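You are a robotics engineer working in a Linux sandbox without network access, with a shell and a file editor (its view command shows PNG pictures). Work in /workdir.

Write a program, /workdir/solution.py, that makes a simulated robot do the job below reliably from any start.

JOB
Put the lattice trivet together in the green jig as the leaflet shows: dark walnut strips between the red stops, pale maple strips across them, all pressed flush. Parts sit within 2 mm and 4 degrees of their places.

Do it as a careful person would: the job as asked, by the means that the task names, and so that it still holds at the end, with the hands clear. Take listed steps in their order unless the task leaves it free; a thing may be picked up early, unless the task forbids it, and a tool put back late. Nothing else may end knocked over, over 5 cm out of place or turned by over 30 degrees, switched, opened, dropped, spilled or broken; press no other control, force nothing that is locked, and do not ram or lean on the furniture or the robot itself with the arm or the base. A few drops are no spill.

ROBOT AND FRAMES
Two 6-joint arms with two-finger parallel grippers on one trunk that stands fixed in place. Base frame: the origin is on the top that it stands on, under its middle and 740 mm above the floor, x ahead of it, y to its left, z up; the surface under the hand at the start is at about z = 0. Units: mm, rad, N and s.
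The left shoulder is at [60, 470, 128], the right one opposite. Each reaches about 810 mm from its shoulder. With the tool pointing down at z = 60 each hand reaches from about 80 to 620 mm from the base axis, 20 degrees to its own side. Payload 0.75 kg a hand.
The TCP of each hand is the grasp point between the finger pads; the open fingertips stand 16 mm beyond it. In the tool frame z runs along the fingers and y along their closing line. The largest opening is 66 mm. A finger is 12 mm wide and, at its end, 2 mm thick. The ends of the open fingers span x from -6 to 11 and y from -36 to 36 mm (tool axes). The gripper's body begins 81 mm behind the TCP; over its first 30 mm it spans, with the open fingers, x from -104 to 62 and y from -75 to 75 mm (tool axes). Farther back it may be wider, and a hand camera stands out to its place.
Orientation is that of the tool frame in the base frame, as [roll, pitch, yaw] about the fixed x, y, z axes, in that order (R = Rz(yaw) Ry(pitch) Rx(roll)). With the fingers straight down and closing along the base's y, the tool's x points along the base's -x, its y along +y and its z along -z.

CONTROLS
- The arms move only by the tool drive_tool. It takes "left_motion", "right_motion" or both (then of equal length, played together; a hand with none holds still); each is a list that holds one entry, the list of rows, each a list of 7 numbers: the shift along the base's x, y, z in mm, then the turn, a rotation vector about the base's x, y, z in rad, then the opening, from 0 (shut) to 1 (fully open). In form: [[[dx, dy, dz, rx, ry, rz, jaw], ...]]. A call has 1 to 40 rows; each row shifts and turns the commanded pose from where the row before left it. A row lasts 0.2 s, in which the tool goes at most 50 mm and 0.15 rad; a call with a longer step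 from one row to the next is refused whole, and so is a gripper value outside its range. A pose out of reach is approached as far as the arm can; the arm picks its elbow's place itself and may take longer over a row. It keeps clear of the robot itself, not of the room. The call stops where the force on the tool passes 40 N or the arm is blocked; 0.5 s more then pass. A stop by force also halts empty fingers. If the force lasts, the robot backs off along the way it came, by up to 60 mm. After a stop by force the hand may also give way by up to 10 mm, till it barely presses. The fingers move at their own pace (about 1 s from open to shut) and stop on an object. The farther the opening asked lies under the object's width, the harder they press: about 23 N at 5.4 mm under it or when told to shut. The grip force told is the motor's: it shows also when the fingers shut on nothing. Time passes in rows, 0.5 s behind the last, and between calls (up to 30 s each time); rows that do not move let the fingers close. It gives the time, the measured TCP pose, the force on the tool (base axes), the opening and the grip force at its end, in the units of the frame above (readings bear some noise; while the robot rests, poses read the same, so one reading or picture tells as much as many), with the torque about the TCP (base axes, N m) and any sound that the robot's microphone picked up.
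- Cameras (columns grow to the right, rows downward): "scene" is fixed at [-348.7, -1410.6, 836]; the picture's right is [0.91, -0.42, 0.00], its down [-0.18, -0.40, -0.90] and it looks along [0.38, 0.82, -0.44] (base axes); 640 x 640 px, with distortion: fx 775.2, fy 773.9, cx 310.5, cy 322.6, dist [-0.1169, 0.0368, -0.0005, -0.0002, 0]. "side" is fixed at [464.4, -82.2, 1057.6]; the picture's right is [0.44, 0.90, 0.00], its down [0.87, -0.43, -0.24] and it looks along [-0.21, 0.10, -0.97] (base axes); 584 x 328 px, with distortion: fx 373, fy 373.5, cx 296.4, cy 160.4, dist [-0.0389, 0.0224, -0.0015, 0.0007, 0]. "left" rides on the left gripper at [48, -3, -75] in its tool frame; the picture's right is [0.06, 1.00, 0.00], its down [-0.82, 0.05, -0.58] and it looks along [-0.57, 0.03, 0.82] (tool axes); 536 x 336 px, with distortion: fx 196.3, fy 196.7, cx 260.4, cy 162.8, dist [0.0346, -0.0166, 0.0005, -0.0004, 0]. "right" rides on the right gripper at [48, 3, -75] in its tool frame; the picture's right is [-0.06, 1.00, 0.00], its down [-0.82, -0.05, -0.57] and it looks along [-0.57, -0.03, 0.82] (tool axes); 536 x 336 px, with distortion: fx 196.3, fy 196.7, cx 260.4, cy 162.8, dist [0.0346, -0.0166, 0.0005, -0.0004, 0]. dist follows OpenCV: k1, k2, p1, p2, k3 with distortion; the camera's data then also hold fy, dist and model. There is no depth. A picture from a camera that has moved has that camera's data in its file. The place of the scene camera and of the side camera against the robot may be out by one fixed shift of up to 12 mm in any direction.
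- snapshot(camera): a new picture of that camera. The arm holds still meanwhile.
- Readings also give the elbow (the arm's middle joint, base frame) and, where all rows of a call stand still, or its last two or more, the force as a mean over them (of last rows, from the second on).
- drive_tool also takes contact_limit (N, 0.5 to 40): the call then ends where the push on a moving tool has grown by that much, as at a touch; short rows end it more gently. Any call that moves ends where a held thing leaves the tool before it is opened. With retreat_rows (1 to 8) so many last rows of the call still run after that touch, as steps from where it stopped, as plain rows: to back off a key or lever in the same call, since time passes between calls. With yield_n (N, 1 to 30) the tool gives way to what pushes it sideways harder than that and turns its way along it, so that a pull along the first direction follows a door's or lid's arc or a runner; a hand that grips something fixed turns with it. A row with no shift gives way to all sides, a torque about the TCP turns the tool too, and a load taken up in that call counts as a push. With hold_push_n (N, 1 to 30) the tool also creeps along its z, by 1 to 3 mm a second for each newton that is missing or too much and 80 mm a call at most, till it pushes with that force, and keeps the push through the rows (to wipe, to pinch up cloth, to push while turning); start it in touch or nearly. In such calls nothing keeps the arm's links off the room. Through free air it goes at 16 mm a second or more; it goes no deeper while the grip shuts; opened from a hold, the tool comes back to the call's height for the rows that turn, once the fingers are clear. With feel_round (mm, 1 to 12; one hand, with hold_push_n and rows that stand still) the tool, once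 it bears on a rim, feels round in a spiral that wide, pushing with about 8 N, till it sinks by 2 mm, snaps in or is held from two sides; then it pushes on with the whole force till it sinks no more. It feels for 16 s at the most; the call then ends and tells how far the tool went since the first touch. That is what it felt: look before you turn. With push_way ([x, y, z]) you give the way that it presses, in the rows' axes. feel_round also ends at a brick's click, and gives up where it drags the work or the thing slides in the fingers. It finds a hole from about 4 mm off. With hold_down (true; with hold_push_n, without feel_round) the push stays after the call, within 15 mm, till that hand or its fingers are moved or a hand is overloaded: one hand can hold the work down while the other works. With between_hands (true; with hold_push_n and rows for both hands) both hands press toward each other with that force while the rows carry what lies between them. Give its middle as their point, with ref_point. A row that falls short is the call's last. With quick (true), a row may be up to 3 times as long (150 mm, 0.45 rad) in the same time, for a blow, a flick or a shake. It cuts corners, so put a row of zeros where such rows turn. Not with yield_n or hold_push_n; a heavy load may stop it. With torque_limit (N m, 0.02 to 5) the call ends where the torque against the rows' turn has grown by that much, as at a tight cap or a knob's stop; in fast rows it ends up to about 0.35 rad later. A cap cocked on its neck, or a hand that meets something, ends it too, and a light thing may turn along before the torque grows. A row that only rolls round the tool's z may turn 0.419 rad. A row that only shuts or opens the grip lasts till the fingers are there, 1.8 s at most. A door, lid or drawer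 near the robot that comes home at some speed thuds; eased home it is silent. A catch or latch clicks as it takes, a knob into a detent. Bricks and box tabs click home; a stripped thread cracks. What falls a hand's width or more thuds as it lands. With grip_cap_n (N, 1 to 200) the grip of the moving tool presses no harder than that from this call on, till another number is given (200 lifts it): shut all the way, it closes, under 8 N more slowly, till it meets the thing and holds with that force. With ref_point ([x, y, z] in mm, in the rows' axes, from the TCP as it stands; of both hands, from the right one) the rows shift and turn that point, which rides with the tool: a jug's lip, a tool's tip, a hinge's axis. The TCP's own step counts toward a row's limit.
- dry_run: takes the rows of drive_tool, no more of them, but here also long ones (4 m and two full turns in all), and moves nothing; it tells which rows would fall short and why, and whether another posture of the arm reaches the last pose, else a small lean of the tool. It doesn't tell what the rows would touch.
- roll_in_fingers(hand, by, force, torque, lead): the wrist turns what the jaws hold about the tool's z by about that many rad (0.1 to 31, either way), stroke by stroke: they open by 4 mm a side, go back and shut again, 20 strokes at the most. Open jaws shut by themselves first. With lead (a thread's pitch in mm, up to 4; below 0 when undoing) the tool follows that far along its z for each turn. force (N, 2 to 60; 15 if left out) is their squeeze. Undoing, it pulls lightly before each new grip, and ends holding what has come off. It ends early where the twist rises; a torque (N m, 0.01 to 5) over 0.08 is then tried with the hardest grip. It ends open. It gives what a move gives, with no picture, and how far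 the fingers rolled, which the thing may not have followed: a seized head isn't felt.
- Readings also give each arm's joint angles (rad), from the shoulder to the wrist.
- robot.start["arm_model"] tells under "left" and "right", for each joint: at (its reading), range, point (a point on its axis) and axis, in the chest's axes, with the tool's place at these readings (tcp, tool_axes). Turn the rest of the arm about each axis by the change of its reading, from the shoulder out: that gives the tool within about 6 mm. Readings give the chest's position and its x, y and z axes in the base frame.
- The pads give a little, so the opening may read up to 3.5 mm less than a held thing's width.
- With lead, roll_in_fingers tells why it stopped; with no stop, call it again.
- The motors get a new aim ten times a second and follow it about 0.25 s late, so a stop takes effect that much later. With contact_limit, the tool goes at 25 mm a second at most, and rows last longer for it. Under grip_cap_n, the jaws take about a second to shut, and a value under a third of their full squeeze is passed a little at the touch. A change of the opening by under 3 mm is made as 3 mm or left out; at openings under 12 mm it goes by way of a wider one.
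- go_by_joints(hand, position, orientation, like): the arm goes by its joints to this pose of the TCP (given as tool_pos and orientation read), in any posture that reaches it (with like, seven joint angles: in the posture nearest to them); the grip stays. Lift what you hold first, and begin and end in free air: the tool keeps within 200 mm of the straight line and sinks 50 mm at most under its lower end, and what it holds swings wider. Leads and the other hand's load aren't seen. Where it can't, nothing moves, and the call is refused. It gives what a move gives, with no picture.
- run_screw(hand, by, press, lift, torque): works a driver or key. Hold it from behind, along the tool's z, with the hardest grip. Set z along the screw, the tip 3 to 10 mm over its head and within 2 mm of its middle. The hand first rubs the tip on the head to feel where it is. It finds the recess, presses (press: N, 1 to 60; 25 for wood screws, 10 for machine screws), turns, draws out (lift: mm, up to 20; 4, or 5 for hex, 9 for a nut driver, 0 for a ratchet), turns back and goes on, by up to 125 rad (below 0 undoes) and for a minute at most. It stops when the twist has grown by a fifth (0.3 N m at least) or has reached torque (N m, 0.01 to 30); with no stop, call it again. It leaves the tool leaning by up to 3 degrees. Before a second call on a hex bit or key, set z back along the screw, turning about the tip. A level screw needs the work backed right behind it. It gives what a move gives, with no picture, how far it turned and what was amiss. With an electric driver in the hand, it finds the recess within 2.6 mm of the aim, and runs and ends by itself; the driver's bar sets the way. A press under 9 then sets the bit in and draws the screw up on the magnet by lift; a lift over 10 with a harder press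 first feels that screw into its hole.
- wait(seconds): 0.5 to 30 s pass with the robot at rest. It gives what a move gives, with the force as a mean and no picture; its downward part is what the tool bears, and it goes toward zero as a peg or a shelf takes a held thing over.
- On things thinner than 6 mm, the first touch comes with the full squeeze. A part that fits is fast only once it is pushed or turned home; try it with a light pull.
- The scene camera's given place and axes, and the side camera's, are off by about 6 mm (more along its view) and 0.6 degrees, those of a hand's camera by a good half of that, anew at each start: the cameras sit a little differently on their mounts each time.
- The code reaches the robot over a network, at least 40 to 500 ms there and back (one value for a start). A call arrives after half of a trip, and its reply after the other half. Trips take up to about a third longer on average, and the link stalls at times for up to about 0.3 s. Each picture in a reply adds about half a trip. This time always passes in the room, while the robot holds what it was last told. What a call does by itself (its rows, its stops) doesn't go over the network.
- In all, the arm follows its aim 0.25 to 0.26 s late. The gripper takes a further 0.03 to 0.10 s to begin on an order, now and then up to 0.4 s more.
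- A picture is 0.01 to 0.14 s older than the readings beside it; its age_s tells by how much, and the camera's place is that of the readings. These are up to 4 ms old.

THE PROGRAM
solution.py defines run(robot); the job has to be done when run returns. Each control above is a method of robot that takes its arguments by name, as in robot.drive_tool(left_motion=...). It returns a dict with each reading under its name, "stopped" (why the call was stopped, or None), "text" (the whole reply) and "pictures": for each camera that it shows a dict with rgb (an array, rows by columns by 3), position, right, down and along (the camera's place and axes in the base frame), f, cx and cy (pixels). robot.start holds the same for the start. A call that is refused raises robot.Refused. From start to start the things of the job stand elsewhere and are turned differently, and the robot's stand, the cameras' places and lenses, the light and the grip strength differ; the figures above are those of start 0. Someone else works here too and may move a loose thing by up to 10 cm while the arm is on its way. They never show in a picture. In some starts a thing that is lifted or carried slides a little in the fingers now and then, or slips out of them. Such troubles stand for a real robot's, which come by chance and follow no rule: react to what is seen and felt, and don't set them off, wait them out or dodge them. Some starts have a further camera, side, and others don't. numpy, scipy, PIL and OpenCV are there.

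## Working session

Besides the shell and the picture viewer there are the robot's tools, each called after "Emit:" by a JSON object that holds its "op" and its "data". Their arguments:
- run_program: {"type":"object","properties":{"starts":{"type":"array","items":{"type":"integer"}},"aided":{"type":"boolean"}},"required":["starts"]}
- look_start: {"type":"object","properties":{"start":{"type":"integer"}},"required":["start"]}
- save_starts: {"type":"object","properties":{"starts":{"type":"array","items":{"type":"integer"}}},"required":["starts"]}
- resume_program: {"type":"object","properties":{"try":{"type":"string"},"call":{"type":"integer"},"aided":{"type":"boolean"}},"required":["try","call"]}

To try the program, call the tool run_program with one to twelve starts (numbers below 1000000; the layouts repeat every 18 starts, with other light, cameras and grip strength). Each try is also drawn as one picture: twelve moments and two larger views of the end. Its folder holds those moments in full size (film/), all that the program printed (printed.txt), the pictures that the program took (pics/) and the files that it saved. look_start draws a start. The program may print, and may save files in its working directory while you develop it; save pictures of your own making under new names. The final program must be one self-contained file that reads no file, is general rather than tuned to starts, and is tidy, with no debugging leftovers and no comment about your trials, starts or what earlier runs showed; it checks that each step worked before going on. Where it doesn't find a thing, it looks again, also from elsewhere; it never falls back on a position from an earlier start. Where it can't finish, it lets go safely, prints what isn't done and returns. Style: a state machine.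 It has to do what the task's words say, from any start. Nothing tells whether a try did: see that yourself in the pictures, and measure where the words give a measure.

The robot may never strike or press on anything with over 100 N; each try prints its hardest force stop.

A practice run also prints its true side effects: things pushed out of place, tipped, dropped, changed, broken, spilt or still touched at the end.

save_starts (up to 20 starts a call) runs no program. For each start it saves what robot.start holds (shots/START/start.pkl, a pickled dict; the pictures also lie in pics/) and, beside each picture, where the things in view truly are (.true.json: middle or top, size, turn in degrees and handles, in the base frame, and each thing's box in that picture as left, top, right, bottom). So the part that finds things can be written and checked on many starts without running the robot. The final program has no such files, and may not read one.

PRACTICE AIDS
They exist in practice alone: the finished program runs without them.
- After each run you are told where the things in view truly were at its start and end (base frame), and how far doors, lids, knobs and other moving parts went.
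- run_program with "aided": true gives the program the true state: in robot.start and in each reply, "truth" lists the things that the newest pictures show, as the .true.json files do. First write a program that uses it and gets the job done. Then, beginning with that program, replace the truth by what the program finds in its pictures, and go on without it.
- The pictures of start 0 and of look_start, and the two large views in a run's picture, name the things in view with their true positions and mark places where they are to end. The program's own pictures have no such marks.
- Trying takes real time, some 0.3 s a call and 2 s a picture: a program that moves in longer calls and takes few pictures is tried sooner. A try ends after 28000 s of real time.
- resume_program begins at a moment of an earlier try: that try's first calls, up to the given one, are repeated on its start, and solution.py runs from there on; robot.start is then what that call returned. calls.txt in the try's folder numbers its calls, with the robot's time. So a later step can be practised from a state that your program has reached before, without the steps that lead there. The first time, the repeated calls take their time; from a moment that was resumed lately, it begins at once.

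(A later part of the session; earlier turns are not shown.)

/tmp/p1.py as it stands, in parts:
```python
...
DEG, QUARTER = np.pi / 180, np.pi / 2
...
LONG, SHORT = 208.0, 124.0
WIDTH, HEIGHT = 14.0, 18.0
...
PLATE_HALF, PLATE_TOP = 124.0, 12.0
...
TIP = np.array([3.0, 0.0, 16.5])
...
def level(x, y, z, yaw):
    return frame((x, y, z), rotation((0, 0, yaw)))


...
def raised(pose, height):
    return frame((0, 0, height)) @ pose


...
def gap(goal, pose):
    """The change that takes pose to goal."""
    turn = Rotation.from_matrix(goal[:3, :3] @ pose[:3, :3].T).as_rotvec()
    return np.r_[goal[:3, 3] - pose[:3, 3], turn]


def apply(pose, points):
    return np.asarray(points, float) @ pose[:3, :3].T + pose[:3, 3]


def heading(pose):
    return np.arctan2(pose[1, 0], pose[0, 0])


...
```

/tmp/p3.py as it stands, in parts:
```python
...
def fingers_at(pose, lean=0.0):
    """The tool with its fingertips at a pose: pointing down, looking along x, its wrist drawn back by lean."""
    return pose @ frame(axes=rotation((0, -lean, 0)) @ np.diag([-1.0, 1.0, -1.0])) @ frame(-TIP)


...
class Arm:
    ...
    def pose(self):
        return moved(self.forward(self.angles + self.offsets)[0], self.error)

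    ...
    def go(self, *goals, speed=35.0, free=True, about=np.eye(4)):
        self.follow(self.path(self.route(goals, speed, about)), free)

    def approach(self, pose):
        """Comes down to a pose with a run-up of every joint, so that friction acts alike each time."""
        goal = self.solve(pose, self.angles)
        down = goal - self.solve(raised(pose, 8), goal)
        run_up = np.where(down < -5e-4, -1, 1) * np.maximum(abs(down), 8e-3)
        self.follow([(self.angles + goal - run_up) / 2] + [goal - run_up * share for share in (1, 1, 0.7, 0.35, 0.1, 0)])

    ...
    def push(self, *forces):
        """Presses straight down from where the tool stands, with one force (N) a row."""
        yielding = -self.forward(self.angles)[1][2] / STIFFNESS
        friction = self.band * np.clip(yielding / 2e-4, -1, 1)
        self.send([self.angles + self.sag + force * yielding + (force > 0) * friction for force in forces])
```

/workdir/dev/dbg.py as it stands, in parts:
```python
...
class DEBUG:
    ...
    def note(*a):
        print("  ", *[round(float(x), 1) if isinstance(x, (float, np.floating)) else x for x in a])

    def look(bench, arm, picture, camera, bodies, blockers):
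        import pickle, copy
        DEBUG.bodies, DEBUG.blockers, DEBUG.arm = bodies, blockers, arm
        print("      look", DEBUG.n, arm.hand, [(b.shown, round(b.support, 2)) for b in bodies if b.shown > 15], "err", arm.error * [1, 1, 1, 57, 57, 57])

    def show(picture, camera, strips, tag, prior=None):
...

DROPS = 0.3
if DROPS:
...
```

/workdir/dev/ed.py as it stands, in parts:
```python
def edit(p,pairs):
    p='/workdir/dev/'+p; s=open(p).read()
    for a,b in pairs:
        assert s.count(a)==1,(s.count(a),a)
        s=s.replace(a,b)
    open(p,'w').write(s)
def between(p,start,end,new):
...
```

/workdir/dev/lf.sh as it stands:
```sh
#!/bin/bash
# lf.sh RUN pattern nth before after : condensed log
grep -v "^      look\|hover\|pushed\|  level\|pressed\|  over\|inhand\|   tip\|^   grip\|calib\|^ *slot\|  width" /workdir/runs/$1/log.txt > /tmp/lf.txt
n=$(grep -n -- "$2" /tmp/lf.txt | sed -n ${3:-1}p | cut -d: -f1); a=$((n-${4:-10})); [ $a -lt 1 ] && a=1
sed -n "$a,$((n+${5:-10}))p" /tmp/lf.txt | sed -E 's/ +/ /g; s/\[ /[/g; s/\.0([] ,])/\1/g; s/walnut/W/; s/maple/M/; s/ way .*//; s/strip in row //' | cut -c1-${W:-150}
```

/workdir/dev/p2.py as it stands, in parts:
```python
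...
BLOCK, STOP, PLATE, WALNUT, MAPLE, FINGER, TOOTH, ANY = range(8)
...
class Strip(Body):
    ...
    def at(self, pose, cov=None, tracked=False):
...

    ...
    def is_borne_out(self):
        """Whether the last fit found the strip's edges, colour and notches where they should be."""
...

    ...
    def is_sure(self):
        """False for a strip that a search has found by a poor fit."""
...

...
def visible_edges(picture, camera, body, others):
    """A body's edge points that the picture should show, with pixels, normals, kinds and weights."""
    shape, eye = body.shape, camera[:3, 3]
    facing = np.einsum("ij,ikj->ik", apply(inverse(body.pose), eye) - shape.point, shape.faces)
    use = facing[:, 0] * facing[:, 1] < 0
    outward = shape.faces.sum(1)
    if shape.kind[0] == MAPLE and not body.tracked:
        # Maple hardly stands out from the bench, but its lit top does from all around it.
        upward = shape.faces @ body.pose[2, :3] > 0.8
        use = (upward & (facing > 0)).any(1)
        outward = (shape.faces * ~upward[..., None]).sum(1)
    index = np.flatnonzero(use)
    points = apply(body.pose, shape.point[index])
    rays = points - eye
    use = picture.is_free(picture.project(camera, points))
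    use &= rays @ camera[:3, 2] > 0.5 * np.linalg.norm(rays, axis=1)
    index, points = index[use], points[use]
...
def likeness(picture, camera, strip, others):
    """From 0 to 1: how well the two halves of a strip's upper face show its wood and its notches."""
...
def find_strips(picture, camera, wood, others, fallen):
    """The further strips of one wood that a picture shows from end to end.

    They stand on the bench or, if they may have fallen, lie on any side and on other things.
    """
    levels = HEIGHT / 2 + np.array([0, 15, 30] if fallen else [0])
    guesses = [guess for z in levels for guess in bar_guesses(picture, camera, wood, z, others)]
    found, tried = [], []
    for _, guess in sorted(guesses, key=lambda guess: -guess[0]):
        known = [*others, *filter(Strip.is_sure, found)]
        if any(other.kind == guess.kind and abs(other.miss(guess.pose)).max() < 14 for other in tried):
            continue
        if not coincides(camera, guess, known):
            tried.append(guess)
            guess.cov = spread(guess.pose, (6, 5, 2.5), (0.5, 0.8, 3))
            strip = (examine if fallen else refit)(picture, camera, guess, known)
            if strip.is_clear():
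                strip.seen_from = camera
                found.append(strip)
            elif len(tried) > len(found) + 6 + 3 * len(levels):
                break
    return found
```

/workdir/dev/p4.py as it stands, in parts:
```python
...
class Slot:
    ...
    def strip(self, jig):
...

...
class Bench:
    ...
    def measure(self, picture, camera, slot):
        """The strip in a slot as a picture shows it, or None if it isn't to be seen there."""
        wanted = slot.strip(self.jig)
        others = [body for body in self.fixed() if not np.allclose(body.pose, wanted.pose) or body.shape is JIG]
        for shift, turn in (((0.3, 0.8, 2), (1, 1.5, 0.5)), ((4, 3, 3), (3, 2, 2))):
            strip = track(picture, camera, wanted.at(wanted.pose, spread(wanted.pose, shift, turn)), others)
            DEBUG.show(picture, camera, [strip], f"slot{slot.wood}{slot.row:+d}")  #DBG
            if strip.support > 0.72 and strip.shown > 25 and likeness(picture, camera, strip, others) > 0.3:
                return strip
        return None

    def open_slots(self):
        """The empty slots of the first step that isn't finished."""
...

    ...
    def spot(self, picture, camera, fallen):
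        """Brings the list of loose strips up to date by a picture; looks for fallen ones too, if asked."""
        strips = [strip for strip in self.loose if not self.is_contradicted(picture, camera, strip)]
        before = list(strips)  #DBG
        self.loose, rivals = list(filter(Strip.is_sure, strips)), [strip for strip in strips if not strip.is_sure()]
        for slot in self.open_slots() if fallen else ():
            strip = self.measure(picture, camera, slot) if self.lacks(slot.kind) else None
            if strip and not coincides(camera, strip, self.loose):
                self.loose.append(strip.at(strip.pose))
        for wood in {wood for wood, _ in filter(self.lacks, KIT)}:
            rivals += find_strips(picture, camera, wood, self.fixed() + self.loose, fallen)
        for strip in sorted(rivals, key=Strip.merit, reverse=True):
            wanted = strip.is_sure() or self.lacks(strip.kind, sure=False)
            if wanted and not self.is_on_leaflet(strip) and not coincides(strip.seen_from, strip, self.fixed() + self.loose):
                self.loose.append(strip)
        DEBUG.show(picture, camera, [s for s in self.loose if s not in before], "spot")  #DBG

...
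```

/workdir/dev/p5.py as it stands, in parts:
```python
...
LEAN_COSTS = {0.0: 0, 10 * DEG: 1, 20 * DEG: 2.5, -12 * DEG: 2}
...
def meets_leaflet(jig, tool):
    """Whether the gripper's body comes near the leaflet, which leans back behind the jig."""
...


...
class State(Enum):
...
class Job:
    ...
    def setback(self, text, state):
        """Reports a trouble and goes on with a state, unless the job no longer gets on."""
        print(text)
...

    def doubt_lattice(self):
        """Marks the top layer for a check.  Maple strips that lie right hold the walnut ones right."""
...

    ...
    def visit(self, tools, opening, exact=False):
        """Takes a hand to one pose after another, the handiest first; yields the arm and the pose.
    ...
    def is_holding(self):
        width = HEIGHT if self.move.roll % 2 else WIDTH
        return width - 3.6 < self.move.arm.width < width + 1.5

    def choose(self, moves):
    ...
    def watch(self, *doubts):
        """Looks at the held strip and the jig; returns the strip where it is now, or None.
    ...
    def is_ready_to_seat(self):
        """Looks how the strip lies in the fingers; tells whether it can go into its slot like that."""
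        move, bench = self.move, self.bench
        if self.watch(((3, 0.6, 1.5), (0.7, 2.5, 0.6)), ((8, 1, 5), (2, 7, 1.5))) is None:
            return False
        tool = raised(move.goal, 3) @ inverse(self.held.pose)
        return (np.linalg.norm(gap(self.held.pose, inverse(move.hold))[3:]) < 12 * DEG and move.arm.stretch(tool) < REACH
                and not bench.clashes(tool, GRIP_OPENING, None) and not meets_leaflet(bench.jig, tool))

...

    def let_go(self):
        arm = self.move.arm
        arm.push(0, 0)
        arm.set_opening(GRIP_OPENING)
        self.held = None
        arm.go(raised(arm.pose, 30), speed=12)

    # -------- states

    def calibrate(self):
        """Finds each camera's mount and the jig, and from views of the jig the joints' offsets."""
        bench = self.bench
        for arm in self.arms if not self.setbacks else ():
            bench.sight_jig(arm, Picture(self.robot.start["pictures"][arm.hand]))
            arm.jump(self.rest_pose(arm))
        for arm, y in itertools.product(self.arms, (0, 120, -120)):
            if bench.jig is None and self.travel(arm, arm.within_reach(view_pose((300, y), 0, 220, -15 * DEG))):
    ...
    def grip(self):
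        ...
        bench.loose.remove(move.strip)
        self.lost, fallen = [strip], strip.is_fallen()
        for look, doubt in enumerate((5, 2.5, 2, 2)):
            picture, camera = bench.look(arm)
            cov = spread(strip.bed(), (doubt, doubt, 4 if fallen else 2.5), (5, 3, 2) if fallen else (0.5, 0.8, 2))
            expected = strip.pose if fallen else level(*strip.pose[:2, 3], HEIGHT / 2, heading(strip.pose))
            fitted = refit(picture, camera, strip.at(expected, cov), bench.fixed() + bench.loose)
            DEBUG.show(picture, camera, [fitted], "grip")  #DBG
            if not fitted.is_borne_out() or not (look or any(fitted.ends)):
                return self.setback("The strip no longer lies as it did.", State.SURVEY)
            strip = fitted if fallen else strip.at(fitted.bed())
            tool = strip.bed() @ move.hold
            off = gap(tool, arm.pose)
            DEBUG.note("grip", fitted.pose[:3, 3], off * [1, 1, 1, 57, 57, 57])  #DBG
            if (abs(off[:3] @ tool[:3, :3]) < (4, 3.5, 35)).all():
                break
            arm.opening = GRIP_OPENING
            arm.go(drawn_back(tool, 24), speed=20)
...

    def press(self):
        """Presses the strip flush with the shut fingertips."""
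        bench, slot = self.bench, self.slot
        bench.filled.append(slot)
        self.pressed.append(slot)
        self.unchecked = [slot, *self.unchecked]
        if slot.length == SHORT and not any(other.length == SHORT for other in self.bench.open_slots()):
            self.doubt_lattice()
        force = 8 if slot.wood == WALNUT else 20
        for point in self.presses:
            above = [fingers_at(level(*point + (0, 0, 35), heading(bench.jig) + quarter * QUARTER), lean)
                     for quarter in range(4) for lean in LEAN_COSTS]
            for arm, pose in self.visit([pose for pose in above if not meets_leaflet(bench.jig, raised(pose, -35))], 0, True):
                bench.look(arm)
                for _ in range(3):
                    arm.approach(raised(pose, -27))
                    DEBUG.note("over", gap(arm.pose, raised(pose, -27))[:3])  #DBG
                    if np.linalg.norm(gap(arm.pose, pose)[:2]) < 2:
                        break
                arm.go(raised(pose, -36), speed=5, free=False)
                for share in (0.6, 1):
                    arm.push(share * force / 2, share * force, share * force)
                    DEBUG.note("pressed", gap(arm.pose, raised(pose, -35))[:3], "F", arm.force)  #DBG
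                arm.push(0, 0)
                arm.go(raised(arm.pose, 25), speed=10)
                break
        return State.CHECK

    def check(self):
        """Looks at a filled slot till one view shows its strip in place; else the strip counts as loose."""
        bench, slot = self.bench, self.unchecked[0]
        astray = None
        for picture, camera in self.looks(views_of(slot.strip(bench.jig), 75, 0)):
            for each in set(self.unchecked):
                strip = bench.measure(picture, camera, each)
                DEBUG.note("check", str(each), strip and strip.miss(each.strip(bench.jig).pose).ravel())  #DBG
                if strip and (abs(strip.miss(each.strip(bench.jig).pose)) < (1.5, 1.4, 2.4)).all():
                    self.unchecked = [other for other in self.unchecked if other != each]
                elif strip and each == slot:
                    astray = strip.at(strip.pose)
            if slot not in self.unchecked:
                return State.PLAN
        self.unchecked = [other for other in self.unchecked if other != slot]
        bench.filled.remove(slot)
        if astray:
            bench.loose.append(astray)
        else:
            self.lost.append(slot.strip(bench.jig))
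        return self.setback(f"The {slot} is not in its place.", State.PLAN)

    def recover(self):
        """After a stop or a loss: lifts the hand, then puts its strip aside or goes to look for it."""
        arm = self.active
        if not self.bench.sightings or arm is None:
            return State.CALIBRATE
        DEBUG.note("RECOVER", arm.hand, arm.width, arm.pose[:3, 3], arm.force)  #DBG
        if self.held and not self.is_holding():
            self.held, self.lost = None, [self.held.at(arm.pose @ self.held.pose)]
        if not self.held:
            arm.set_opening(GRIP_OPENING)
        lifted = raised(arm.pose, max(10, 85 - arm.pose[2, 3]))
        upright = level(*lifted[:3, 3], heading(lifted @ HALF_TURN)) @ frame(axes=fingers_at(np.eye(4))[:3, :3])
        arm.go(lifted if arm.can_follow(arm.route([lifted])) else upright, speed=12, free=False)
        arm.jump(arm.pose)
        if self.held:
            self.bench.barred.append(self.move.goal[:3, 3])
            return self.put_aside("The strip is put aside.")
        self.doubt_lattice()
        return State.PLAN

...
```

```bash
cd /workdir/dev; export OMP_NUM_THREADS=1; cat > /tmp/e.py <<'EOF'
exec(open('/workdir/dev/ed.py').read())
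edit('p2.py',[('body.pose[2, :3] > 0.8','body.pose[2, :3] > 0.71')])
edit('p4.py',[('''            DEBUG.show(picture, camera, [strip], f"slot{slot.wood}{slot.row:+d}")  #DBG
            if strip.support > 0.72 and strip.shown > 25 and likeness(picture, camera, strip, others) > 0.3:
                return strip
''','''            strip.likeness = likeness(picture, camera, strip, others)
            DEBUG.show(picture, camera, [strip], f"slot{slot.wood}{slot.row:+d}")  #DBG
            if strip.support > 0.72 and strip.shown > 25 and strip.likeness > 0.3:
                return strip
'''),
('''                self.loose.append(strip.at(strip.pose))
''','''                strip.seen_from = camera
                (self.loose if strip.is_sure() else rivals).append(strip)
''')])
edit('p5.py',[('''        width = HEIGHT if self.move.roll % 2 else WIDTH
        return width - 3.6 < self.move.arm.width < width + 1.5
''','''        """Whether the fingers stand as they do on the strip, be it held askew."""
        return (HEIGHT if self.move.roll % 2 else WIDTH) - 3.6 < self.move.arm.width < np.hypot(WIDTH, HEIGHT) + 1.5
'''),
('''        if self.watch(((3, 0.6, 1.5), (0.7, 2.5, 0.6)), ((8, 1, 5), (2, 7, 1.5))) is None:
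''','''        if move.arm.width > WIDTH + 1.5 or not self.watch(((3, 0.6, 1.5), (0.7, 2.5, 0.6)), ((8, 1, 5), (2, 7, 1.5))):
'''),
('''            if not fitted.is_borne_out() or not (look or any(fitted.ends)):
''','''            # A fallen strip that keeps fitting badly lies askew, and is taken as it comes.
            askew = fallen and len(self.failed_grips) > 2 and fitted.support > 0.6
            if not (askew or fitted.is_borne_out() and (look or any(fitted.ends))):
''')])
between('p5.py','    def press(self):','    def check(self):','''    def press(self):
        """Presses the strip flush with the shut fingertips."""
        bench, slot = self.bench, self.slot
        bench.filled.append(slot)
        self.pressed.append(slot)
        self.unchecked = [slot, *self.unchecked]
        if slot.length == SHORT and not any(other.length == SHORT for other in bench.open_slots()):
            self.doubt_lattice()
        heights = [self.press_at(point, 8 if slot.wood == WALNUT else 20) for point in self.presses]
        if max(heights) > PLATE_TOP + HEIGHT + 4.5:
            return self.reopen(slot, None)
        return State.CHECK

''')
edit('p5.py',[('''    # -------- states
''','''    def press_at(self, point, force):
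        """Presses down on a point of the lattice; returns the height at which the fingertips came to rest."""
        bench = self.bench
        poses = [fingers_at(level(*point, heading(bench.jig) + quarter * QUARTER), lean)
                 for quarter in range(4) for lean in LEAN_COSTS]
        for arm, above in self.visit([raised(pose, 35) for pose in poses if not meets_leaflet(bench.jig, pose)], 0, True):
            bench.look(arm)
            for _ in range(3):
                arm.approach(raised(above, -27))
                DEBUG.note("over", gap(arm.pose, raised(above, -27))[:3])  #DBG
                if np.linalg.norm(gap(arm.pose, above)[:2]) < 2:
                    break
            arm.go(raised(above, -36), speed=5, free=False)
            for share in (0.6, 1):
                arm.push(share * force / 2, share * force, share * force)
                DEBUG.note("pressed", gap(arm.pose, raised(above, -35))[:3], "F", arm.force)  #DBG
            height = apply(arm.pose, TIP)[2]
            arm.push(0, 0)
            arm.go(raised(arm.pose, 25), speed=10)
            return height
        return 0

    def reopen(self, slot, strip):
        """Counts a slot as empty again, and its strip as loose or, if it is not given, as lost."""
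        self.unchecked = [other for other in self.unchecked if other != slot]
        self.bench.filled.remove(slot)
        if strip:
            self.bench.loose.append(strip.at(strip.pose))
        else:
            self.lost.append(slot.strip(self.bench.jig))
        return self.setback(f"The {slot} is not in its place.", State.PLAN)

    # -------- states
'''),
('''                    astray = strip.at(strip.pose)
''','''                    astray = strip
''')])
between('p5.py','''        self.unchecked = [other for other in self.unchecked if other != slot]
        bench.filled.remove(slot)''','    def recover(self):','''        return self.reopen(slot, astray)

''')
EOF
python /tmp/e.py; sed -i 's/DROPS = 0.3/DROPS = 0.4/' dbg.py; ./build.sh; dev=1; ./lf.sh 023_start25 "TESTDROP" 3 1 60 | grep -v "check\|== CHECK\|== PLAN"
```

```text
1853 ../solution.py
== CARRY t=147.4 pic=24
 TESTDROP 44/44 roll 0
CARRY: test drop
== RECOVER t=162.3 pic=24
 RECOVER left 0 [331.4 91.3 58.5] [-1. 0.6 -4.2]
== SURVEY t=165.8 pic=24
 spot W 208 [333. 29.9 20.3] 90.3 sup 0 0 roll 0 like 0 [0, 0] truth 208 [329, 30, 21] -90 tilt 0 [12, 30]
== PRESS t=168.8 pic=25
 move left 1.6 long W +0 [363.9 341.6 8.2] 2.3 [375.2 30. 21. ] -89.8 [-60. 0. 13.5] roll 0
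== GRIP t=203.4 pic=29
 grip W 208 [364.4 339.9 7.8] 2.3 sup 1 198 roll 0 like 0.96 [1, 1] truth 208 [360, 341, 9] 2 tilt 0 [0, 18]
 grip W 208 [365.4 341.7 9.3] 2.3 sup 0.97 198 roll 0 like 0.79 [1, 1] truth 208 [360, 341, 9] 2 tilt 0 [0, 18]
== CARRY t=221.2 pic=31
 held W 208 [372.1 269.2 68.6] -90 sup 0.97 149 roll 0 like 0 [1, 1] truth 208 [369, 270, 69] -90 tilt 0 [59, 78]
== SEAT t=233.2 pic=32
 held W 208 [377.3 24.9 32.4] -89.4 sup 0.88 168 roll 0 like 0 [1, 1] truth 208 [373, 25, 33] -89 tilt 4 [17, 49]
 held W 208 [374.9 30.5 22.6] -89.6 sup 0.86 144 roll 0 like 0 [0, 1] truth 208 [371, 31, 23] -90 tilt 1 [12, 34]
 down 3 [-0.5 -0.6 -0.8 -0.5 -0. 4. ] F [0.1 -0.1 4.4]
== PRESS t=248 pic=34
 move left 2.8 long W +1 [362.6 201.5 8.5] -3.7 [417.2 30.2 21. ] -89.8 [-62.9 0. 13.8] roll 0
== GRIP t=264 pic=36
 grip W 208 [363. 200.8 7.7] -3.6 sup 0.93 198 roll 0 like 0.95 [1, 1] truth 208 [358, 201, 9] -4 tilt 0 [0, 18]
 grip W 208 [362.6 199.1 7.6] -3.5 sup 0.98 179 roll 0 like 0.95 [1, 1] truth 208 [358, 201, 9] -4 tilt 0 [0, 18]
== CARRY t=276.6 pic=38
 held W 208 [415.4 269.1 69.5] -89.8 sup 0.98 178 roll 0 like 0 [1, 1] truth 208 [412, 270, 70] -90 tilt 0 [61, 80]
== SEAT t=290 pic=39
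 held W 208 [419.3 24.7 37.1] -89.8 sup 0.9 162 roll 0 like 0 [1, 1] truth 208 [415, 25, 38] -90 tilt 0 [29, 47]
 held W 208 [416.7 30.4 21.8] -89.8 sup 0.89 138 roll 0 like 0 [0, 1] truth 208 [413, 31, 22] -90 tilt 0 [13, 31]
 down 3 [-0.2 -0.4 0.1 -0.2 -0.6 1.4] F [3. -3.8 4.2]
== PRESS t=306.9 pic=41
 move left 1.2 short W -2 [326.3 261.5 8.2] -0.6 [291.2 29.7 21. ] -89.8 [-18. 0. 13.5] roll 0
== GRIP t=324.9 pic=43
 grip W 124 [325.6 259.5 8.5] -1.2 sup 1 126 roll 0 like 0.93 [1, 1] truth 124 [322, 260, 9] -2 tilt 0 [0, 18]
 grip W 124 [327.4 260. 9. ] -1.4 sup 0.94 126 roll 0 like 1 [1, 1] truth 124 [322, 260, 9] -2 tilt 0 [0, 18]
== CARRY t=338.7 pic=45
 held W 124 [290.7 227.8 69.6] -89.7 sup 0.96 114 roll 0 like 0 [1, 1] truth 124 [285, 229, 70] -90 tilt 0 [61, 79]
== SEAT t=350.2 pic=46
 held W 124 [290.6 24.1 37.7] -89.5 sup 0.94 110 roll 0 like 0 [1, 1] truth 124 [286, 25, 38] -90 tilt 0 [29, 47]
 held W 124 [291.5 30. 20.2] -89.5 sup 0.9 91 roll 0 like 0 [0, 1] truth 124 [287, 30, 21] -90 tilt 0 [12, 30]
 down 3 [-0.3 -0.1 -0.8 -0.3 0.7 -0.7] F [2.3 -4. 12.1]
== PRESS t=365.7 pic=48
 move left 8.1 short W +2 [282.3 397.9 7.9] -16.4 [459.2 30.3 21. ] -89.8 [-23.8 0. 13.5] roll 0
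== GRIP t=380.7 pic=50
 grip W 124 [282.7 398.9 8.6] -17.1 sup 1 31 roll 0 like 0 [0, 1] truth 124 [278, 398, 9] -17 tilt 0 [0, 18]
The strip no longer lies as it did.
== SURVEY t=386.5 pic=51
 spot W 124 [283.2 398.6 9.8] -16.7 sup 0.95 130 roll 0 like 0.95 [1, 1] truth 124 [278, 398, 9] -17 tilt 0 [0, 18]
```

Emit:
{"op": "run_program", "data": {"starts": [28,30,31,32,33,35], "aided": true}}

```text
start 28: the program ran to its end; ended at 2560 s after 1246 calls; force stops 0; side effects: none; picture: runs/024_start28/film.png
truly, at the start (base frame, mm): long walnut strip middle [284.0, 46.0, 9.0], turned -4.0 degrees; long walnut strip middle [269.0, 130.0, 9.0], turned 1.0 degrees; long walnut strip middle [331.0, 174.0, 9.0], turned -1.0 degrees; short walnut strip middle [207.0, 89.0, 9.0], turned 6.0 degrees; short walnut strip middle [276.0, 258.0, 9.0], turned 13.0 degrees; long maple strip middle [274.0, -284.0, 9.0], turned -8.0 degrees; long maple strip middle [223.0, -378.0, 9.0], turned 2.0 degrees; long maple strip middle [317.0, -419.0, 9.0], turned -1.0 degrees; short maple strip middle [286.0, -339.0, 9.0], turned -3.0 degrees; short maple strip middle [301.0, -488.0, 9.0], turned -33.0 degrees; leaflet middle [517.0, -183.0, 133.0], turned -90.0 degrees; buffing cloth middle [290.0, 415.0, 21.0], its own corners [[301.0, 412.0, 1.0], [313.0, 489.0, 1.0], [217.0, 429.0, 1.0], [255.0, 295.0, 10.0]], 19% lying open
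truly, at the end (base frame, mm): long walnut strip middle [313.0, -120.0, 21.0], turned -90.0 degrees; long walnut strip middle [271.0, -120.0, 21.0], turned -90.0 degrees; long walnut strip middle [229.0, -120.0, 21.0], turned -90.0 degrees; short walnut strip middle [187.0, -120.0, 21.0], turned -90.0 degrees; short walnut strip middle [355.0, -120.0, 21.0], turned -90.0 degrees; long maple strip middle [271.0, -162.0, 21.0], turned 0.0 degrees; long maple strip middle [271.0, -120.0, 21.0], turned -180.0 degrees; long maple strip middle [271.0, -78.0, 21.0], turned 0.0 degrees; short maple strip middle [271.0, -204.0, 21.0], turned 0.0 degrees; short maple strip middle [271.0, -35.0, 21.0], turned 0.0 degrees; buffing cloth middle [290.0, 415.0, 21.0], its own corners [[301.0, 412.0, 1.0], [313.0, 489.0, 1.0], [217.0, 429.0, 1.0], [255.0, 295.0, 10.0]], 19% lying open; leaflet middle [517.0, -183.0, 133.0], turned -90.0 degrees; cork rubbing block middle [416.0, 760.0, 25.0], turned -70.0 degrees; tread board middle [146.0, -836.0, 9.0], turned -1.0 degrees
The strip no longer lies as it did.
CARRY: stopped in row 7 (left hand): the held thing left the tool; the commanded pose is now the measured one
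The strip no longer lies as it did.
CARRY: test drop
CARRY: test drop
CARRY: test drop
CARRY: stopped in row 7 (right hand): the held thing left the tool; the commanded pose is now the measured one
CARRY: test drop
CARRY: stopped in row 7 (right hand): the held thing left the tool; the commanded pose is now the measured one
The long maple strip in row -1 does not go in.
The strip has shifted in the fingers.
The strip no longer lies as it did.
A fallen strip has been tipped over.
All ten strips lie flush in their places.

start 30: the program ran to its end; ended at 1143 s after 656 calls; force stops 0; side effects: none; picture: runs/024_start30/film.png
truly, at the start (base frame, mm): long walnut strip middle [315.0, 89.0, 9.0], turned -2.0 degrees; long walnut strip middle [233.0, 199.0, 9.0], turned 0.0 degrees; long walnut strip middle [302.0, 238.0, 9.0], turned 4.0 degrees; short walnut strip middle [305.0, 132.0, 9.0], turned -4.0 degrees; short walnut strip middle [399.0, 295.0, 9.0], turned 168.0 degrees; long maple strip middle [327.0, -241.0, 9.0], turned 6.0 degrees; long maple strip middle [348.0, -316.0, 9.0], turned 180.0 degrees; long maple strip middle [267.0, -374.0, 9.0], turned -8.0 degrees; short maple strip middle [300.0, -281.0, 9.0], turned -1.0 degrees; short maple strip middle [353.0, -464.0, 9.0], turned -42.0 degrees; leaflet middle [575.0, -37.0, 133.0], turned -89.0 degrees; buffing cloth middle [340.0, 465.0, 21.0], its own corners [[351.0, 462.0, 1.0], [363.0, 539.0, 1.0], [266.0, 479.0, 1.0], [305.0, 345.0, 10.0]], 19% lying open
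truly, at the end (base frame, mm): long walnut strip middle [363.0, -70.0, 21.0], turned -90.0 degrees; long walnut strip middle [279.0, -70.0, 21.0], turned -90.0 degrees; long walnut strip middle [321.0, -70.0, 21.0], turned -90.0 degrees; short walnut strip middle [405.0, -70.0, 21.0], turned -90.0 degrees; short walnut strip middle [237.0, -70.0, 21.0], turned 90.0 degrees; long maple strip middle [321.0, -112.0, 21.0], turned 0.0 degrees; long maple strip middle [321.0, -70.0, 21.0], turned -180.0 degrees; long maple strip middle [321.0, -28.0, 21.0], turned 180.0 degrees; short maple strip middle [321.0, -154.0, 21.0], turned 0.0 degrees; short maple strip middle [320.0, 14.0, 21.0], turned 0.0 degrees; buffing cloth middle [340.0, 465.0, 21.0], its own corners [[351.0, 462.0, 1.0], [363.0, 539.0, 1.0], [266.0, 479.0, 1.0], [305.0, 345.0, 10.0]], 19% lying open; tread board middle [196.0, -786.0, 9.0], turned 0.0 degrees; cork rubbing block middle [466.0, 810.0, 25.0], turned -70.0 degrees
CARRY: test drop
A fallen strip has been tipped over.
CARRY: test drop
The strip no longer lies as it did.
CARRY: test drop
A fallen strip has been tipped over.
The strip no longer lies as it did.
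CARRY: test drop
A fallen strip has been tipped over.
All ten strips lie flush in their places.

start 31: the program ran to its end; ended at 1047 s after 657 calls; force stops 0; side effects: none; picture: runs/024_start31/film.png
truly, at the start (base frame, mm): long walnut strip middle [338.0, 143.0, 9.0], turned -8.0 degrees; long walnut strip middle [265.0, 232.0, 9.0], turned -4.0 degrees; long walnut strip middle [368.0, 283.0, 9.0], turned 5.0 degrees; short walnut strip middle [300.0, 191.0, 9.0], turned -1.0 degrees; short walnut strip middle [230.0, 362.0, 9.0], turned 32.0 degrees; long maple strip middle [316.0, -188.0, 9.0], turned 5.0 degrees; long maple strip middle [311.0, -278.0, 9.0], turned -5.0 degrees; long maple strip middle [302.0, -333.0, 9.0], turned 2.0 degrees; short maple strip middle [331.0, -235.0, 9.0], turned 3.0 degrees; short maple strip middle [315.0, -381.0, 9.0], turned -15.0 degrees; leaflet middle [566.0, -76.0, 133.0], turned -88.0 degrees; buffing cloth middle [340.0, 515.0, 21.0], its own corners [[351.0, 512.0, 1.0], [363.0, 589.0, 1.0], [266.0, 529.0, 1.0], [305.0, 395.0, 10.0]], 19% lying open
truly, at the end (base frame, mm): long walnut strip middle [321.0, -19.0, 21.0], turned -90.0 degrees; long walnut strip middle [279.0, -20.0, 21.0], turned -90.0 degrees; long walnut strip middle [363.0, -19.0, 21.0], turned -90.0 degrees; short walnut strip middle [237.0, -20.0, 21.0], turned -90.0 degrees; short walnut strip middle [405.0, -20.0, 21.0], turned -90.0 degrees; long maple strip middle [321.0, -62.0, 21.0], turned 0.0 degrees; long maple strip middle [321.0, -20.0, 21.0], turned 0.0 degrees; long maple strip middle [321.0, 22.0, 21.0], turned 0.0 degrees; short maple strip middle [321.0, -104.0, 21.0], turned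 0.0 degrees; short maple strip middle [320.0, 65.0, 21.0], turned -180.0 degrees; buffing cloth middle [340.0, 515.0, 21.0], its own corners [[351.0, 512.0, 1.0], [363.0, 589.0, 1.0], [266.0, 529.0, 1.0], [305.0, 395.0, 10.0]], 19% lying open; tread board middle [196.0, -736.0, 9.0], turned 0.0 degrees
CARRY: test drop
CARRY: test drop
A fallen strip has been tipped over.
CARRY: test drop
CARRY: test drop
The strip has shifted in the fingers.
CARRY: test drop
CARRY: test drop
All ten strips lie flush in their places.

start 32: the program ran to its end; ended at 2253 s after 1102 calls; force stops 0; side effects: none; picture: runs/024_start32/film.png
truly, at the start (base frame, mm): long walnut strip middle [195.0, 92.0, 9.0], turned 2.0 degrees; long walnut strip middle [342.0, 181.0, 9.0], turned -3.0 degrees; long walnut strip middle [289.0, 221.0, 9.0], turned 0.0 degrees; short walnut strip middle [222.0, 137.0, 9.0], turned -8.0 degrees; short walnut strip middle [251.0, 300.0, 9.0], turned 162.0 degrees; long maple strip middle [311.0, -228.0, 9.0], turned 0.0 degrees; long maple strip middle [232.0, -335.0, 9.0], turned -1.0 degrees; long maple strip middle [327.0, -403.0, 9.0], turned -2.0 degrees; short maple strip middle [317.0, -300.0, 9.0], turned 3.0 degrees; short maple strip middle [231.0, -520.0, 9.0], turned 77.0 degrees; leaflet middle [563.0, -172.0, 133.0], turned -89.0 degrees; buffing cloth middle [340.0, 465.0, 21.0], its own corners [[351.0, 462.0, 1.0], [363.0, 539.0, 1.0], [267.0, 479.0, 1.0], [305.0, 345.0, 10.0]], 19% lying open
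truly, at the end (base frame, mm): long walnut strip middle [363.0, -70.0, 21.0], turned -90.0 degrees; long walnut strip middle [321.0, -70.0, 21.0], turned -90.0 degrees; long walnut strip middle [279.0, -70.0, 21.0], turned -90.0 degrees; short walnut strip middle [405.0, -70.0, 21.0], turned -90.0 degrees; short walnut strip middle [237.0, -70.0, 21.0], turned 90.0 degrees; long maple strip middle [321.0, -112.0, 21.0], turned 0.0 degrees; long maple strip middle [321.0, -70.0, 21.0], turned 0.0 degrees; long maple strip middle [321.0, -28.0, 21.0], turned 0.0 degrees; short maple strip middle [321.0, -154.0, 21.0], turned 0.0 degrees; short maple strip middle [321.0, 14.0, 21.0], turned -180.0 degrees; buffing cloth middle [340.0, 465.0, 21.0], its own corners [[351.0, 462.0, 1.0], [363.0, 539.0, 1.0], [267.0, 479.0, 1.0], [305.0, 345.0, 10.0]], 19% lying open; leaflet middle [563.0, -172.0, 133.0], turned -89.0 degrees; tread board middle [196.0, -786.0, 9.0], turned -1.0 degrees; cork rubbing block middle [466.0, 810.0, 25.0], turned -70.0 degrees
CARRY: test drop
No strip for the next slot is in sight and in reach.
A fallen strip has been tipped over.
The strip no longer lies as it did.
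CARRY: test drop
CARRY: test drop
CARRY: test drop
The long maple strip in row +0 is not in its place.
The long maple strip in row +0 is not in its place.
The strip no longer lies as it did.
The strip no longer lies as it did.
The fingers did not close on the strip as they should.
The fingers did not close on the strip as they should.
CARRY: stopped in row 6 (right hand): the held thing left the tool; the commanded pose is now the measured one
The long maple strip in row -1 is not in its place.
A fallen strip has been tipped over.
A fallen strip has been tipped over.
All ten strips lie flush in their places.

start 33: the program ran to its end; ended at 1254 s after 716 calls; force stops 0; side effects: none; picture: runs/024_start33/film.png
truly, at the start (base frame, mm): long walnut strip middle [189.0, 81.0, 9.0], turned 5.0 degrees; long walnut strip middle [234.0, 191.0, 9.0], turned -1.0 degrees; long walnut strip middle [219.0, 229.0, 9.0], turned 2.0 degrees; short walnut strip middle [278.0, 125.0, 9.0], turned 2.0 degrees; short walnut strip middle [300.0, 295.0, 9.0], turned 32.0 degrees; long maple strip middle [206.0, -222.0, 9.0], turned -2.0 degrees; long maple strip middle [175.0, -317.0, 9.0], turned -2.0 degrees; long maple strip middle [260.0, -356.0, 9.0], turned 0.0 degrees; short maple strip middle [326.0, -268.0, 9.0], turned 7.0 degrees; short maple strip middle [246.0, -446.0, 9.0], turned -114.0 degrees; leaflet middle [530.0, -95.0, 133.0], turned -90.0 degrees; buffing cloth middle [290.0, 465.0, 21.0], its own corners [[301.0, 462.0, 1.0], [313.0, 539.0, 1.0], [217.0, 479.0, 1.0], [255.0, 345.0, 10.0]], 19% lying open
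truly, at the end (base frame, mm): long walnut strip middle [313.0, -70.0, 21.0], turned -90.0 degrees; long walnut strip middle [229.0, -70.0, 21.0], turned -90.0 degrees; long walnut strip middle [271.0, -70.0, 21.0], turned -90.0 degrees; short walnut strip middle [187.0, -70.0, 21.0], turned -90.0 degrees; short walnut strip middle [355.0, -70.0, 21.0], turned -90.0 degrees; long maple strip middle [271.0, -112.0, 21.0], turned 0.0 degrees; long maple strip middle [271.0, -28.0, 21.0], turned -180.0 degrees; long maple strip middle [271.0, -70.0, 21.0], turned 0.0 degrees; short maple strip middle [271.0, 14.0, 21.0], turned 0.0 degrees; short maple strip middle [271.0, -154.0, 21.0], turned 180.0 degrees; buffing cloth middle [290.0, 465.0, 21.0], its own corners [[301.0, 462.0, 1.0], [313.0, 539.0, 1.0], [217.0, 479.0, 1.0], [255.0, 345.0, 10.0]], 19% lying open; tread board middle [146.0, -786.0, 9.0], turned -1.0 degrees; leaflet middle [530.0, -95.0, 133.0], turned -90.0 degrees
CARRY: test drop
CARRY: test drop
CARRY: test drop
CARRY: stopped in row 6 (right hand): the held thing left the tool; the commanded pose is now the measured one
CARRY: test drop
CARRY: test drop
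CARRY: test drop
A fallen strip has been tipped over.
A fallen strip has been tipped over.
A fallen strip has been tipped over.
All ten strips lie flush in their places.

start 35: the program ran to its end; ended at 4129 s after 1533 calls; force stops 2, the hardest at 52 N; side effects: none; picture: runs/024_start35/film.png
truly, at the start (base frame, mm): long walnut strip middle [290.0, 150.0, 9.0], turned -5.0 degrees; long walnut strip middle [261.0, 229.0, 9.0], turned -3.0 degrees; long walnut strip middle [241.0, 275.0, 9.0], turned -6.0 degrees; short walnut strip middle [250.0, 191.0, 9.0], turned -1.0 degrees; short walnut strip middle [173.0, 376.0, 9.0], turned 7.0 degrees; long maple strip middle [250.0, -184.0, 9.0], turned 5.0 degrees; long maple strip middle [223.0, -268.0, 9.0], turned -1.0 degrees; long maple strip middle [268.0, -326.0, 9.0], turned -4.0 degrees; short maple strip middle [224.0, -226.0, 9.0], turned -1.0 degrees; short maple strip middle [295.0, -433.0, 9.0], turned 125.0 degrees; leaflet middle [520.0, -13.0, 133.0], turned -86.0 degrees; buffing cloth middle [290.0, 515.0, 21.0], its own corners [[301.0, 512.0, 1.0], [313.0, 589.0, 1.0], [216.0, 529.0, 1.0], [255.0, 395.0, 10.0]], 19% lying open
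truly, at the end (base frame, mm): long walnut strip middle [271.0, -20.0, 21.0], turned -90.0 degrees; long walnut strip middle [229.0, -20.0, 21.0], turned -90.0 degrees; long walnut strip middle [313.0, -20.0, 21.0], turned 90.0 degrees; short walnut strip middle [187.0, -20.0, 21.0], turned -90.0 degrees; short walnut strip middle [355.0, -20.0, 21.0], turned -90.0 degrees; long maple strip middle [270.0, -62.0, 21.0], turned 0.0 degrees; long maple strip middle [259.0, -157.0, 7.0], turned 0.0 degrees; long maple strip middle [270.0, -20.0, 21.0], turned 0.0 degrees; short maple strip middle [224.0, -226.0, 9.0], turned -1.0 degrees; short maple strip middle [295.0, -433.0, 9.0], turned 125.0 degrees; buffing cloth middle [290.0, 515.0, 21.0], its own corners [[301.0, 512.0, 1.0], [313.0, 589.0, 1.0], [216.0, 529.0, 1.0], [255.0, 395.0, 10.0]], 19% lying open; tread board middle [146.0, -736.0, 9.0], turned 0.0 degrees
CARRY: test drop
A fallen strip has been tipped over.
CARRY: test drop
The strip no longer lies as it did.
The strip no longer lies as it did.
The strip no longer lies as it did.
The strip no longer lies as it did.
CARRY: test drop
The strip no longer lies as it did.
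The strip no longer lies as it did.
SURVEY: stopped in row 22 (right hand): the force on the tool passed its limit at 45 N (the readings are from after the stop); the commanded pose is now the measured one
The fingers did not close on the strip as they should.
A fallen strip has been tipped over.
SET_ASIDE: stopped in row 5 (left hand): the force on the tool passed its limit at 52 N (the readings are from after the stop); the commanded pose is now the measured one
The strip is put aside.
A fallen strip has been tipped over.
No strip for the next slot is in sight and in reach.
CARRY: test drop
The strip no longer lies as it did.
CARRY: test drop
GRIP: something is in the way
GRIP: something is in the way
GRIP: something is in the way
GRIP: something is in the way
GRIP: something is in the way
GRIP: something is in the way
GRIP: something is in the way
GRIP: something is in the way
GRIP: something is in the way
GRIP: something is in the way
GRIP: something is in the way
Not done: the long maple strip in row +1.
Not done: the short maple strip in row -2.
Not done: the short maple strip in row +2.
```

```bash
cd /workdir; grep -v "slot\|held\|inhand" runs/024_start35/log.txt > /tmp/l.txt; n=$(grep -n "SURVEY: stopped" /tmp/l.txt | cut -d: -f1); sed -n "$((n-14)),$((n+6))p" /tmp/l.txt | sed -E 's/ +/ /g' | cut -c1-150; echo ....; n=$(grep -n "SET_ASIDE: stopped" /tmp/l.txt | cut -d: -f1); sed -n "$((n-16)),$((n+6))p" /tmp/l.txt | sed -E 's/ +/ /g' | cut -c1-190; echo ....; n=$(grep -n "in the way" /tmp/l.txt | head -1| cut -d: -f1); sed -n "$((n-12)),$((n+3))p" /tmp/l.txt | sed -E 's/ +/ /g' | cut -c1-190; tail -n +$n /tmp/l.txt | grep "move\|RECOVER " | grep -v "==" | sed -E 's/ +/ /g; s/way.*//' | cut -c1-130
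```

```text
 look 220 left [(612, 0.94), (100, 0.93), (190, 0.54)] err [-0.2 0.4 0.5 -0. 0.3 -0. ]
 check long walnut strip in row +0 [ 0. 0.4 -0.7 0. 0.3 -1.5]
== PLAN t=2412.8 pic=220
 dry: right hand would fall short: row 25, 26, 27, 28, 29, 30, 31, 32, 33, 34 (row 25: the arm would meet the robot's body; short by 22.0 mm and 0.297
 move right 19.0 None [ 506.1 -616.4 7.5] 1.7 [ 76.1 -202. 11.3] 88.6 [24. 0. 15.5] roll 2 way [[240.0, -584.0], [12.0, -584.0], [-200.0, -180.0]]
== GRIP t=2419.7 pic=220
 look 221 right [] err [0. 0. 0. 0. 0. 0.]
 grip walnut 208.0 [ 504.2 -622.5 3.5] -4.3 sup 0.35 142 roll 2 like 0.41 [0, 1] truth 208.0 [271.0, -20.0, 21.0] -90.0 tilt 0 [12.0, 30.0]
The strip no longer lies as it did.
== SURVEY t=2423.9 pic=221
 look 222 right [] err [0. 0. 0. 0. 0. 0.]
 spot walnut 124.0 [ 552.5 -626.7 18.3] -1.8 sup 0.97 138 roll 2 like 0.74 [1, 1] truth 208.0 [271.0, -20.0, 21.0] -90.0 tilt 0 [12.0, 30.0]
 look 223 right [(324, 0.94), (39, 0.93)] err [ 3. 0.2 1.6 0.4 0.1 -0.6]
 spot walnut 124.0 [ 551.6 -627.5 31.1] -1.8 sup 0.9 126 roll -2 like 0.67 [1, 1] truth 208.0 [271.0, -20.0, 21.0] -90.0 tilt 0 [12.0, 30.0]
SURVEY: stopped in row 22 (right hand): the force on the tool passed its limit at 45 N (the readings are from after the stop); the commanded pose is n
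== RECOVER t=2477.1 pic=223
 RECOVER right 66.0 [ 505. -590.1 206.8] [ 4.4 -1.1 6. ]
== PLAN t=2480.4 pic=223
== CHECK t=2480.4 pic=223
 look 224 right [(615, 0.95), (106, 0.88), (94, 0.81)] err [-0.3 -0. 0.2 -0.1 -0.2 -0. ]
 check long walnut strip in row -1 [-0.6 -0.8 -2.7 -0.6 -0.1 -0.9]
....
 check long walnut strip in row -1 [-0.1 0.1 -0.1 -0.1 -0. -0.6]
 check long walnut strip in row +0 [-0.2 0.1 -0.1 -0.2 -0.4 -0.4]
== PLAN t=2696.2 pic=241
 dry: left hand would fall short: row 21, 22, 23, 24, 25, 26, 27, 28, 29, 30, 31, 32, 33 (row 21: the arm would meet the robot's body; short by 4.0 mm and 0.087 rad; another posture of the a
 dry: left hand would fall short: row 21, 22, 23, 24, 25, 26, 27, 28, 29, 30, 31, 32, 33 (row 21: the arm would meet the robot's body; short by 4.0 mm and 0.087 rad; another posture of the a
 move left 9.5 None [161.7 154.3 5.6] -3.3 [287.6 257.9 11.3] -1.4 [-60. 0. 15.5] roll 1 way [[-123.0, 178.0], [-0.0, 285.0]]
== GRIP t=2696.2 pic=241
 look 242 left [(282, 0.98), (33, 0.9)] err [ 1.4 2. -1.4 -0.2 0.1 -0.2]
 grip walnut 208.0 [162.5 154.1 6.7] -3.5 sup 0.92 227 roll 1 like 0.97 [1, 1] truth 208.0 [148.0, 158.0, 7.0] 178.0 tilt 90 [0.0, 14.0]
 grip [162.5 154.1 6.7] [ 19.4 -2.4 -77.3 -0. 0.1 0.1]
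 look 243 left [(74, 0.79)] err [ 0. 3.3 -0.9 0.5 -0.2 -0. ]
 grip walnut 208.0 [162.1 156.3 6.9] -3.2 sup 0.91 221 roll 1 like 0.97 [1, 1] truth 208.0 [148.0, 158.0, 7.0] 178.0 tilt 90 [0.0, 14.0]
 grip [162.1 156.3 6.9] [ 2. 0.9 -23.6 -0.7 0. -0. ]
 width 16.8 [-0.1 0.2 -0. 0.3 -0. 0.3]
== CARRY t=2711.0 pic=243
== SET_ASIDE t=2716.2 pic=243
SET_ASIDE: stopped in row 5 (left hand): the force on the tool passed its limit at 52 N (the readings are from after the stop); the commanded pose is now the measured one
== RECOVER t=2722.8 pic=243
 RECOVER left 16.8 [232.4 267.3 36.9] [ 0.2 -0.5 3.8]
 move left 8.1 None [293.9 253. 84.3] -1.1 [288.6 297.9 11.3] -1.4 [-60. 0. 15.5] roll 1 way [[6.0, 280.0], [0.0, 325.0]]
The strip is put aside.
== CARRY t=2725.5 pic=243
== SET_ASIDE t=2734.7 pic=243
....
== CHECK t=3801.6 pic=343
 look 344 right [(231, 0.96), (83, 0.8), (36, 0.91), (52, 0.98), (38, 0.88), (49, 1.0), (68, 0.99), (104, 1.0)] err [ 0.3 -0.3 0.5 -0.1 -0.1 -0.1]
 check long maple strip in row +0 [ 0.5 -0.1 -0.5 0.5 -0.2 -0.5]
== PLAN t=3804.1 pic=344
 move right 21.1 None [ 266.1 -163.2 5.8] -1.3 [ 156.5 -189. 11.3] -1.4 [-60. 0. 15.5] roll 1 way [[-11.0, -137.0], [-120.0, -165.0]]
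== GRIP t=3804.1 pic=344
 look 345 right [(321, 0.98), (45, 1.0), (27, 1.0), (30, 1.0), (44, 0.84), (34, 0.98), (21, 1.0)] err [ 2.4 -0.2 0.6 0. -0.1 -0.1]
 grip maple 208.0 [ 265.4 -163.3 7. ] -1.4 sup 1.0 198 roll 1 like 0.99 [1, 1] truth 208.0 [259.0, -157.0, 7.0] 0.0 tilt 90 [0.0, 14.0]
 grip [ 265.4 -163.3 7. ] [ 17.9 -1.8 -82.7 -0.7 0.3 -0.4]
 look 346 right [(200, 0.62), (20, 0.31), (18, 0.78)] err [0. 0. 0. 0. 0. 0.]
 grip maple 208.0 [ 263.1 -163.4 6. ] -1.3 sup 1.0 198 roll 1 like 0.98 [1, 1] truth 208.0 [259.0, -157.0, 7.0] 0.0 tilt 90 [0.0, 14.0]
 grip [ 263.1 -163.4 6. ] [ 0.8 0.3 -23.5 0.4 -0.4 0.2]
GRIP: something is in the way
== RECOVER t=3814.1 pic=346
 RECOVER right 26.5 [ 203.5 -161.8 27.1] [-2. -3.5 15.1]
== PLAN t=3817.0 pic=346
 RECOVER right 26.5 [ 203.5 -161.8 27.1] [-2. -3.5 15.1]
 move right 23.6 None [ 265.9 -163.2 5.5] 178.6 [ 216.4 -190.5 11.3] -1.4 [-60. 0. 15.5] roll -1 
 RECOVER right 26.7 [ 326. -165.3 27. ] [-1. -1.3 14.2]
 move right 24.5 None [ 265.4 -163.3 5. ] -1.3 [ 273.5 -311.9 11.3] -1.4 [-18. 0. 15.5] roll 1 
 RECOVER right 26.9 [ 248.2 -162.6 27.9] [-2.6 -1.9 16.8]
 move right 24.5 None [ 265.9 -163.3 6.3] -1.4 [ 273.5 -311.9 11.3] -1.4 [24. 0. 15.5] roll 1 
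 RECOVER right 26.5 [ 289. -163.4 28.8] [-2.3 -2.9 15.6]
 move right 25.9 None [ 265.9 -163.2 5.4] -1.4 [ 154.5 -269. 11.3] -1.4 [-92. 0. 15.5] roll 1 
 RECOVER right 26.5 [ 174.5 -160.4 27.1] [-2.1 -2.9 16.8]
 move right 26.4 None [ 265.8 -163.1 5.4] 178.6 [ 116.1 -203. 11.3] 88.6 [24. 0. 15.5] roll -1 
 RECOVER right 26.7 [ 241.9 -162.6 28. ] [-3.2 -5.9 16.4]
 move right 27.0 None [ 265.8 -163.5 6.4] 178.7 [ 156.5 -189. 11.3] -1.4 [-18. 0. 15.5] roll -1 
 RECOVER right 26.7 [ 284.1 -164.4 28.2] [-1.6 -1.8 14.4]
 move right 27.1 None [ 265.5 -163.4 5.7] -1.3 [ 156.5 -189. 11.3] -1.4 [-60. 0. 15.5] roll 1 
 RECOVER right 26.5 [ 205.9 -161.1 26.9] [-3.3 -2.7 18. ]
 move right 26.8 None [ 265.8 -163.2 5.7] 178.6 [ 216.4 -190.5 11.3] -1.4 [-92. 0. 15.5] roll -1 
 RECOVER right 26.9 [ 357.3 -165.7 27. ] [-0.7 -0.3 13.3]
 move right 29.6 None [ 265.8 -163.4 6.2] 178.7 [ 216.4 -190.5 11.3] -1.4 [-60. 0. 15.5] roll -1 
 RECOVER right 26.9 [ 325.7 -164.1 27.5] [-1. -0.8 14.4]
 move right 30.5 None [ 265.6 -163.4 5.6] -1.3 [ 273.5 -311.9 11.3] -1.4 [-18. 0. 15.5] roll 1 
```

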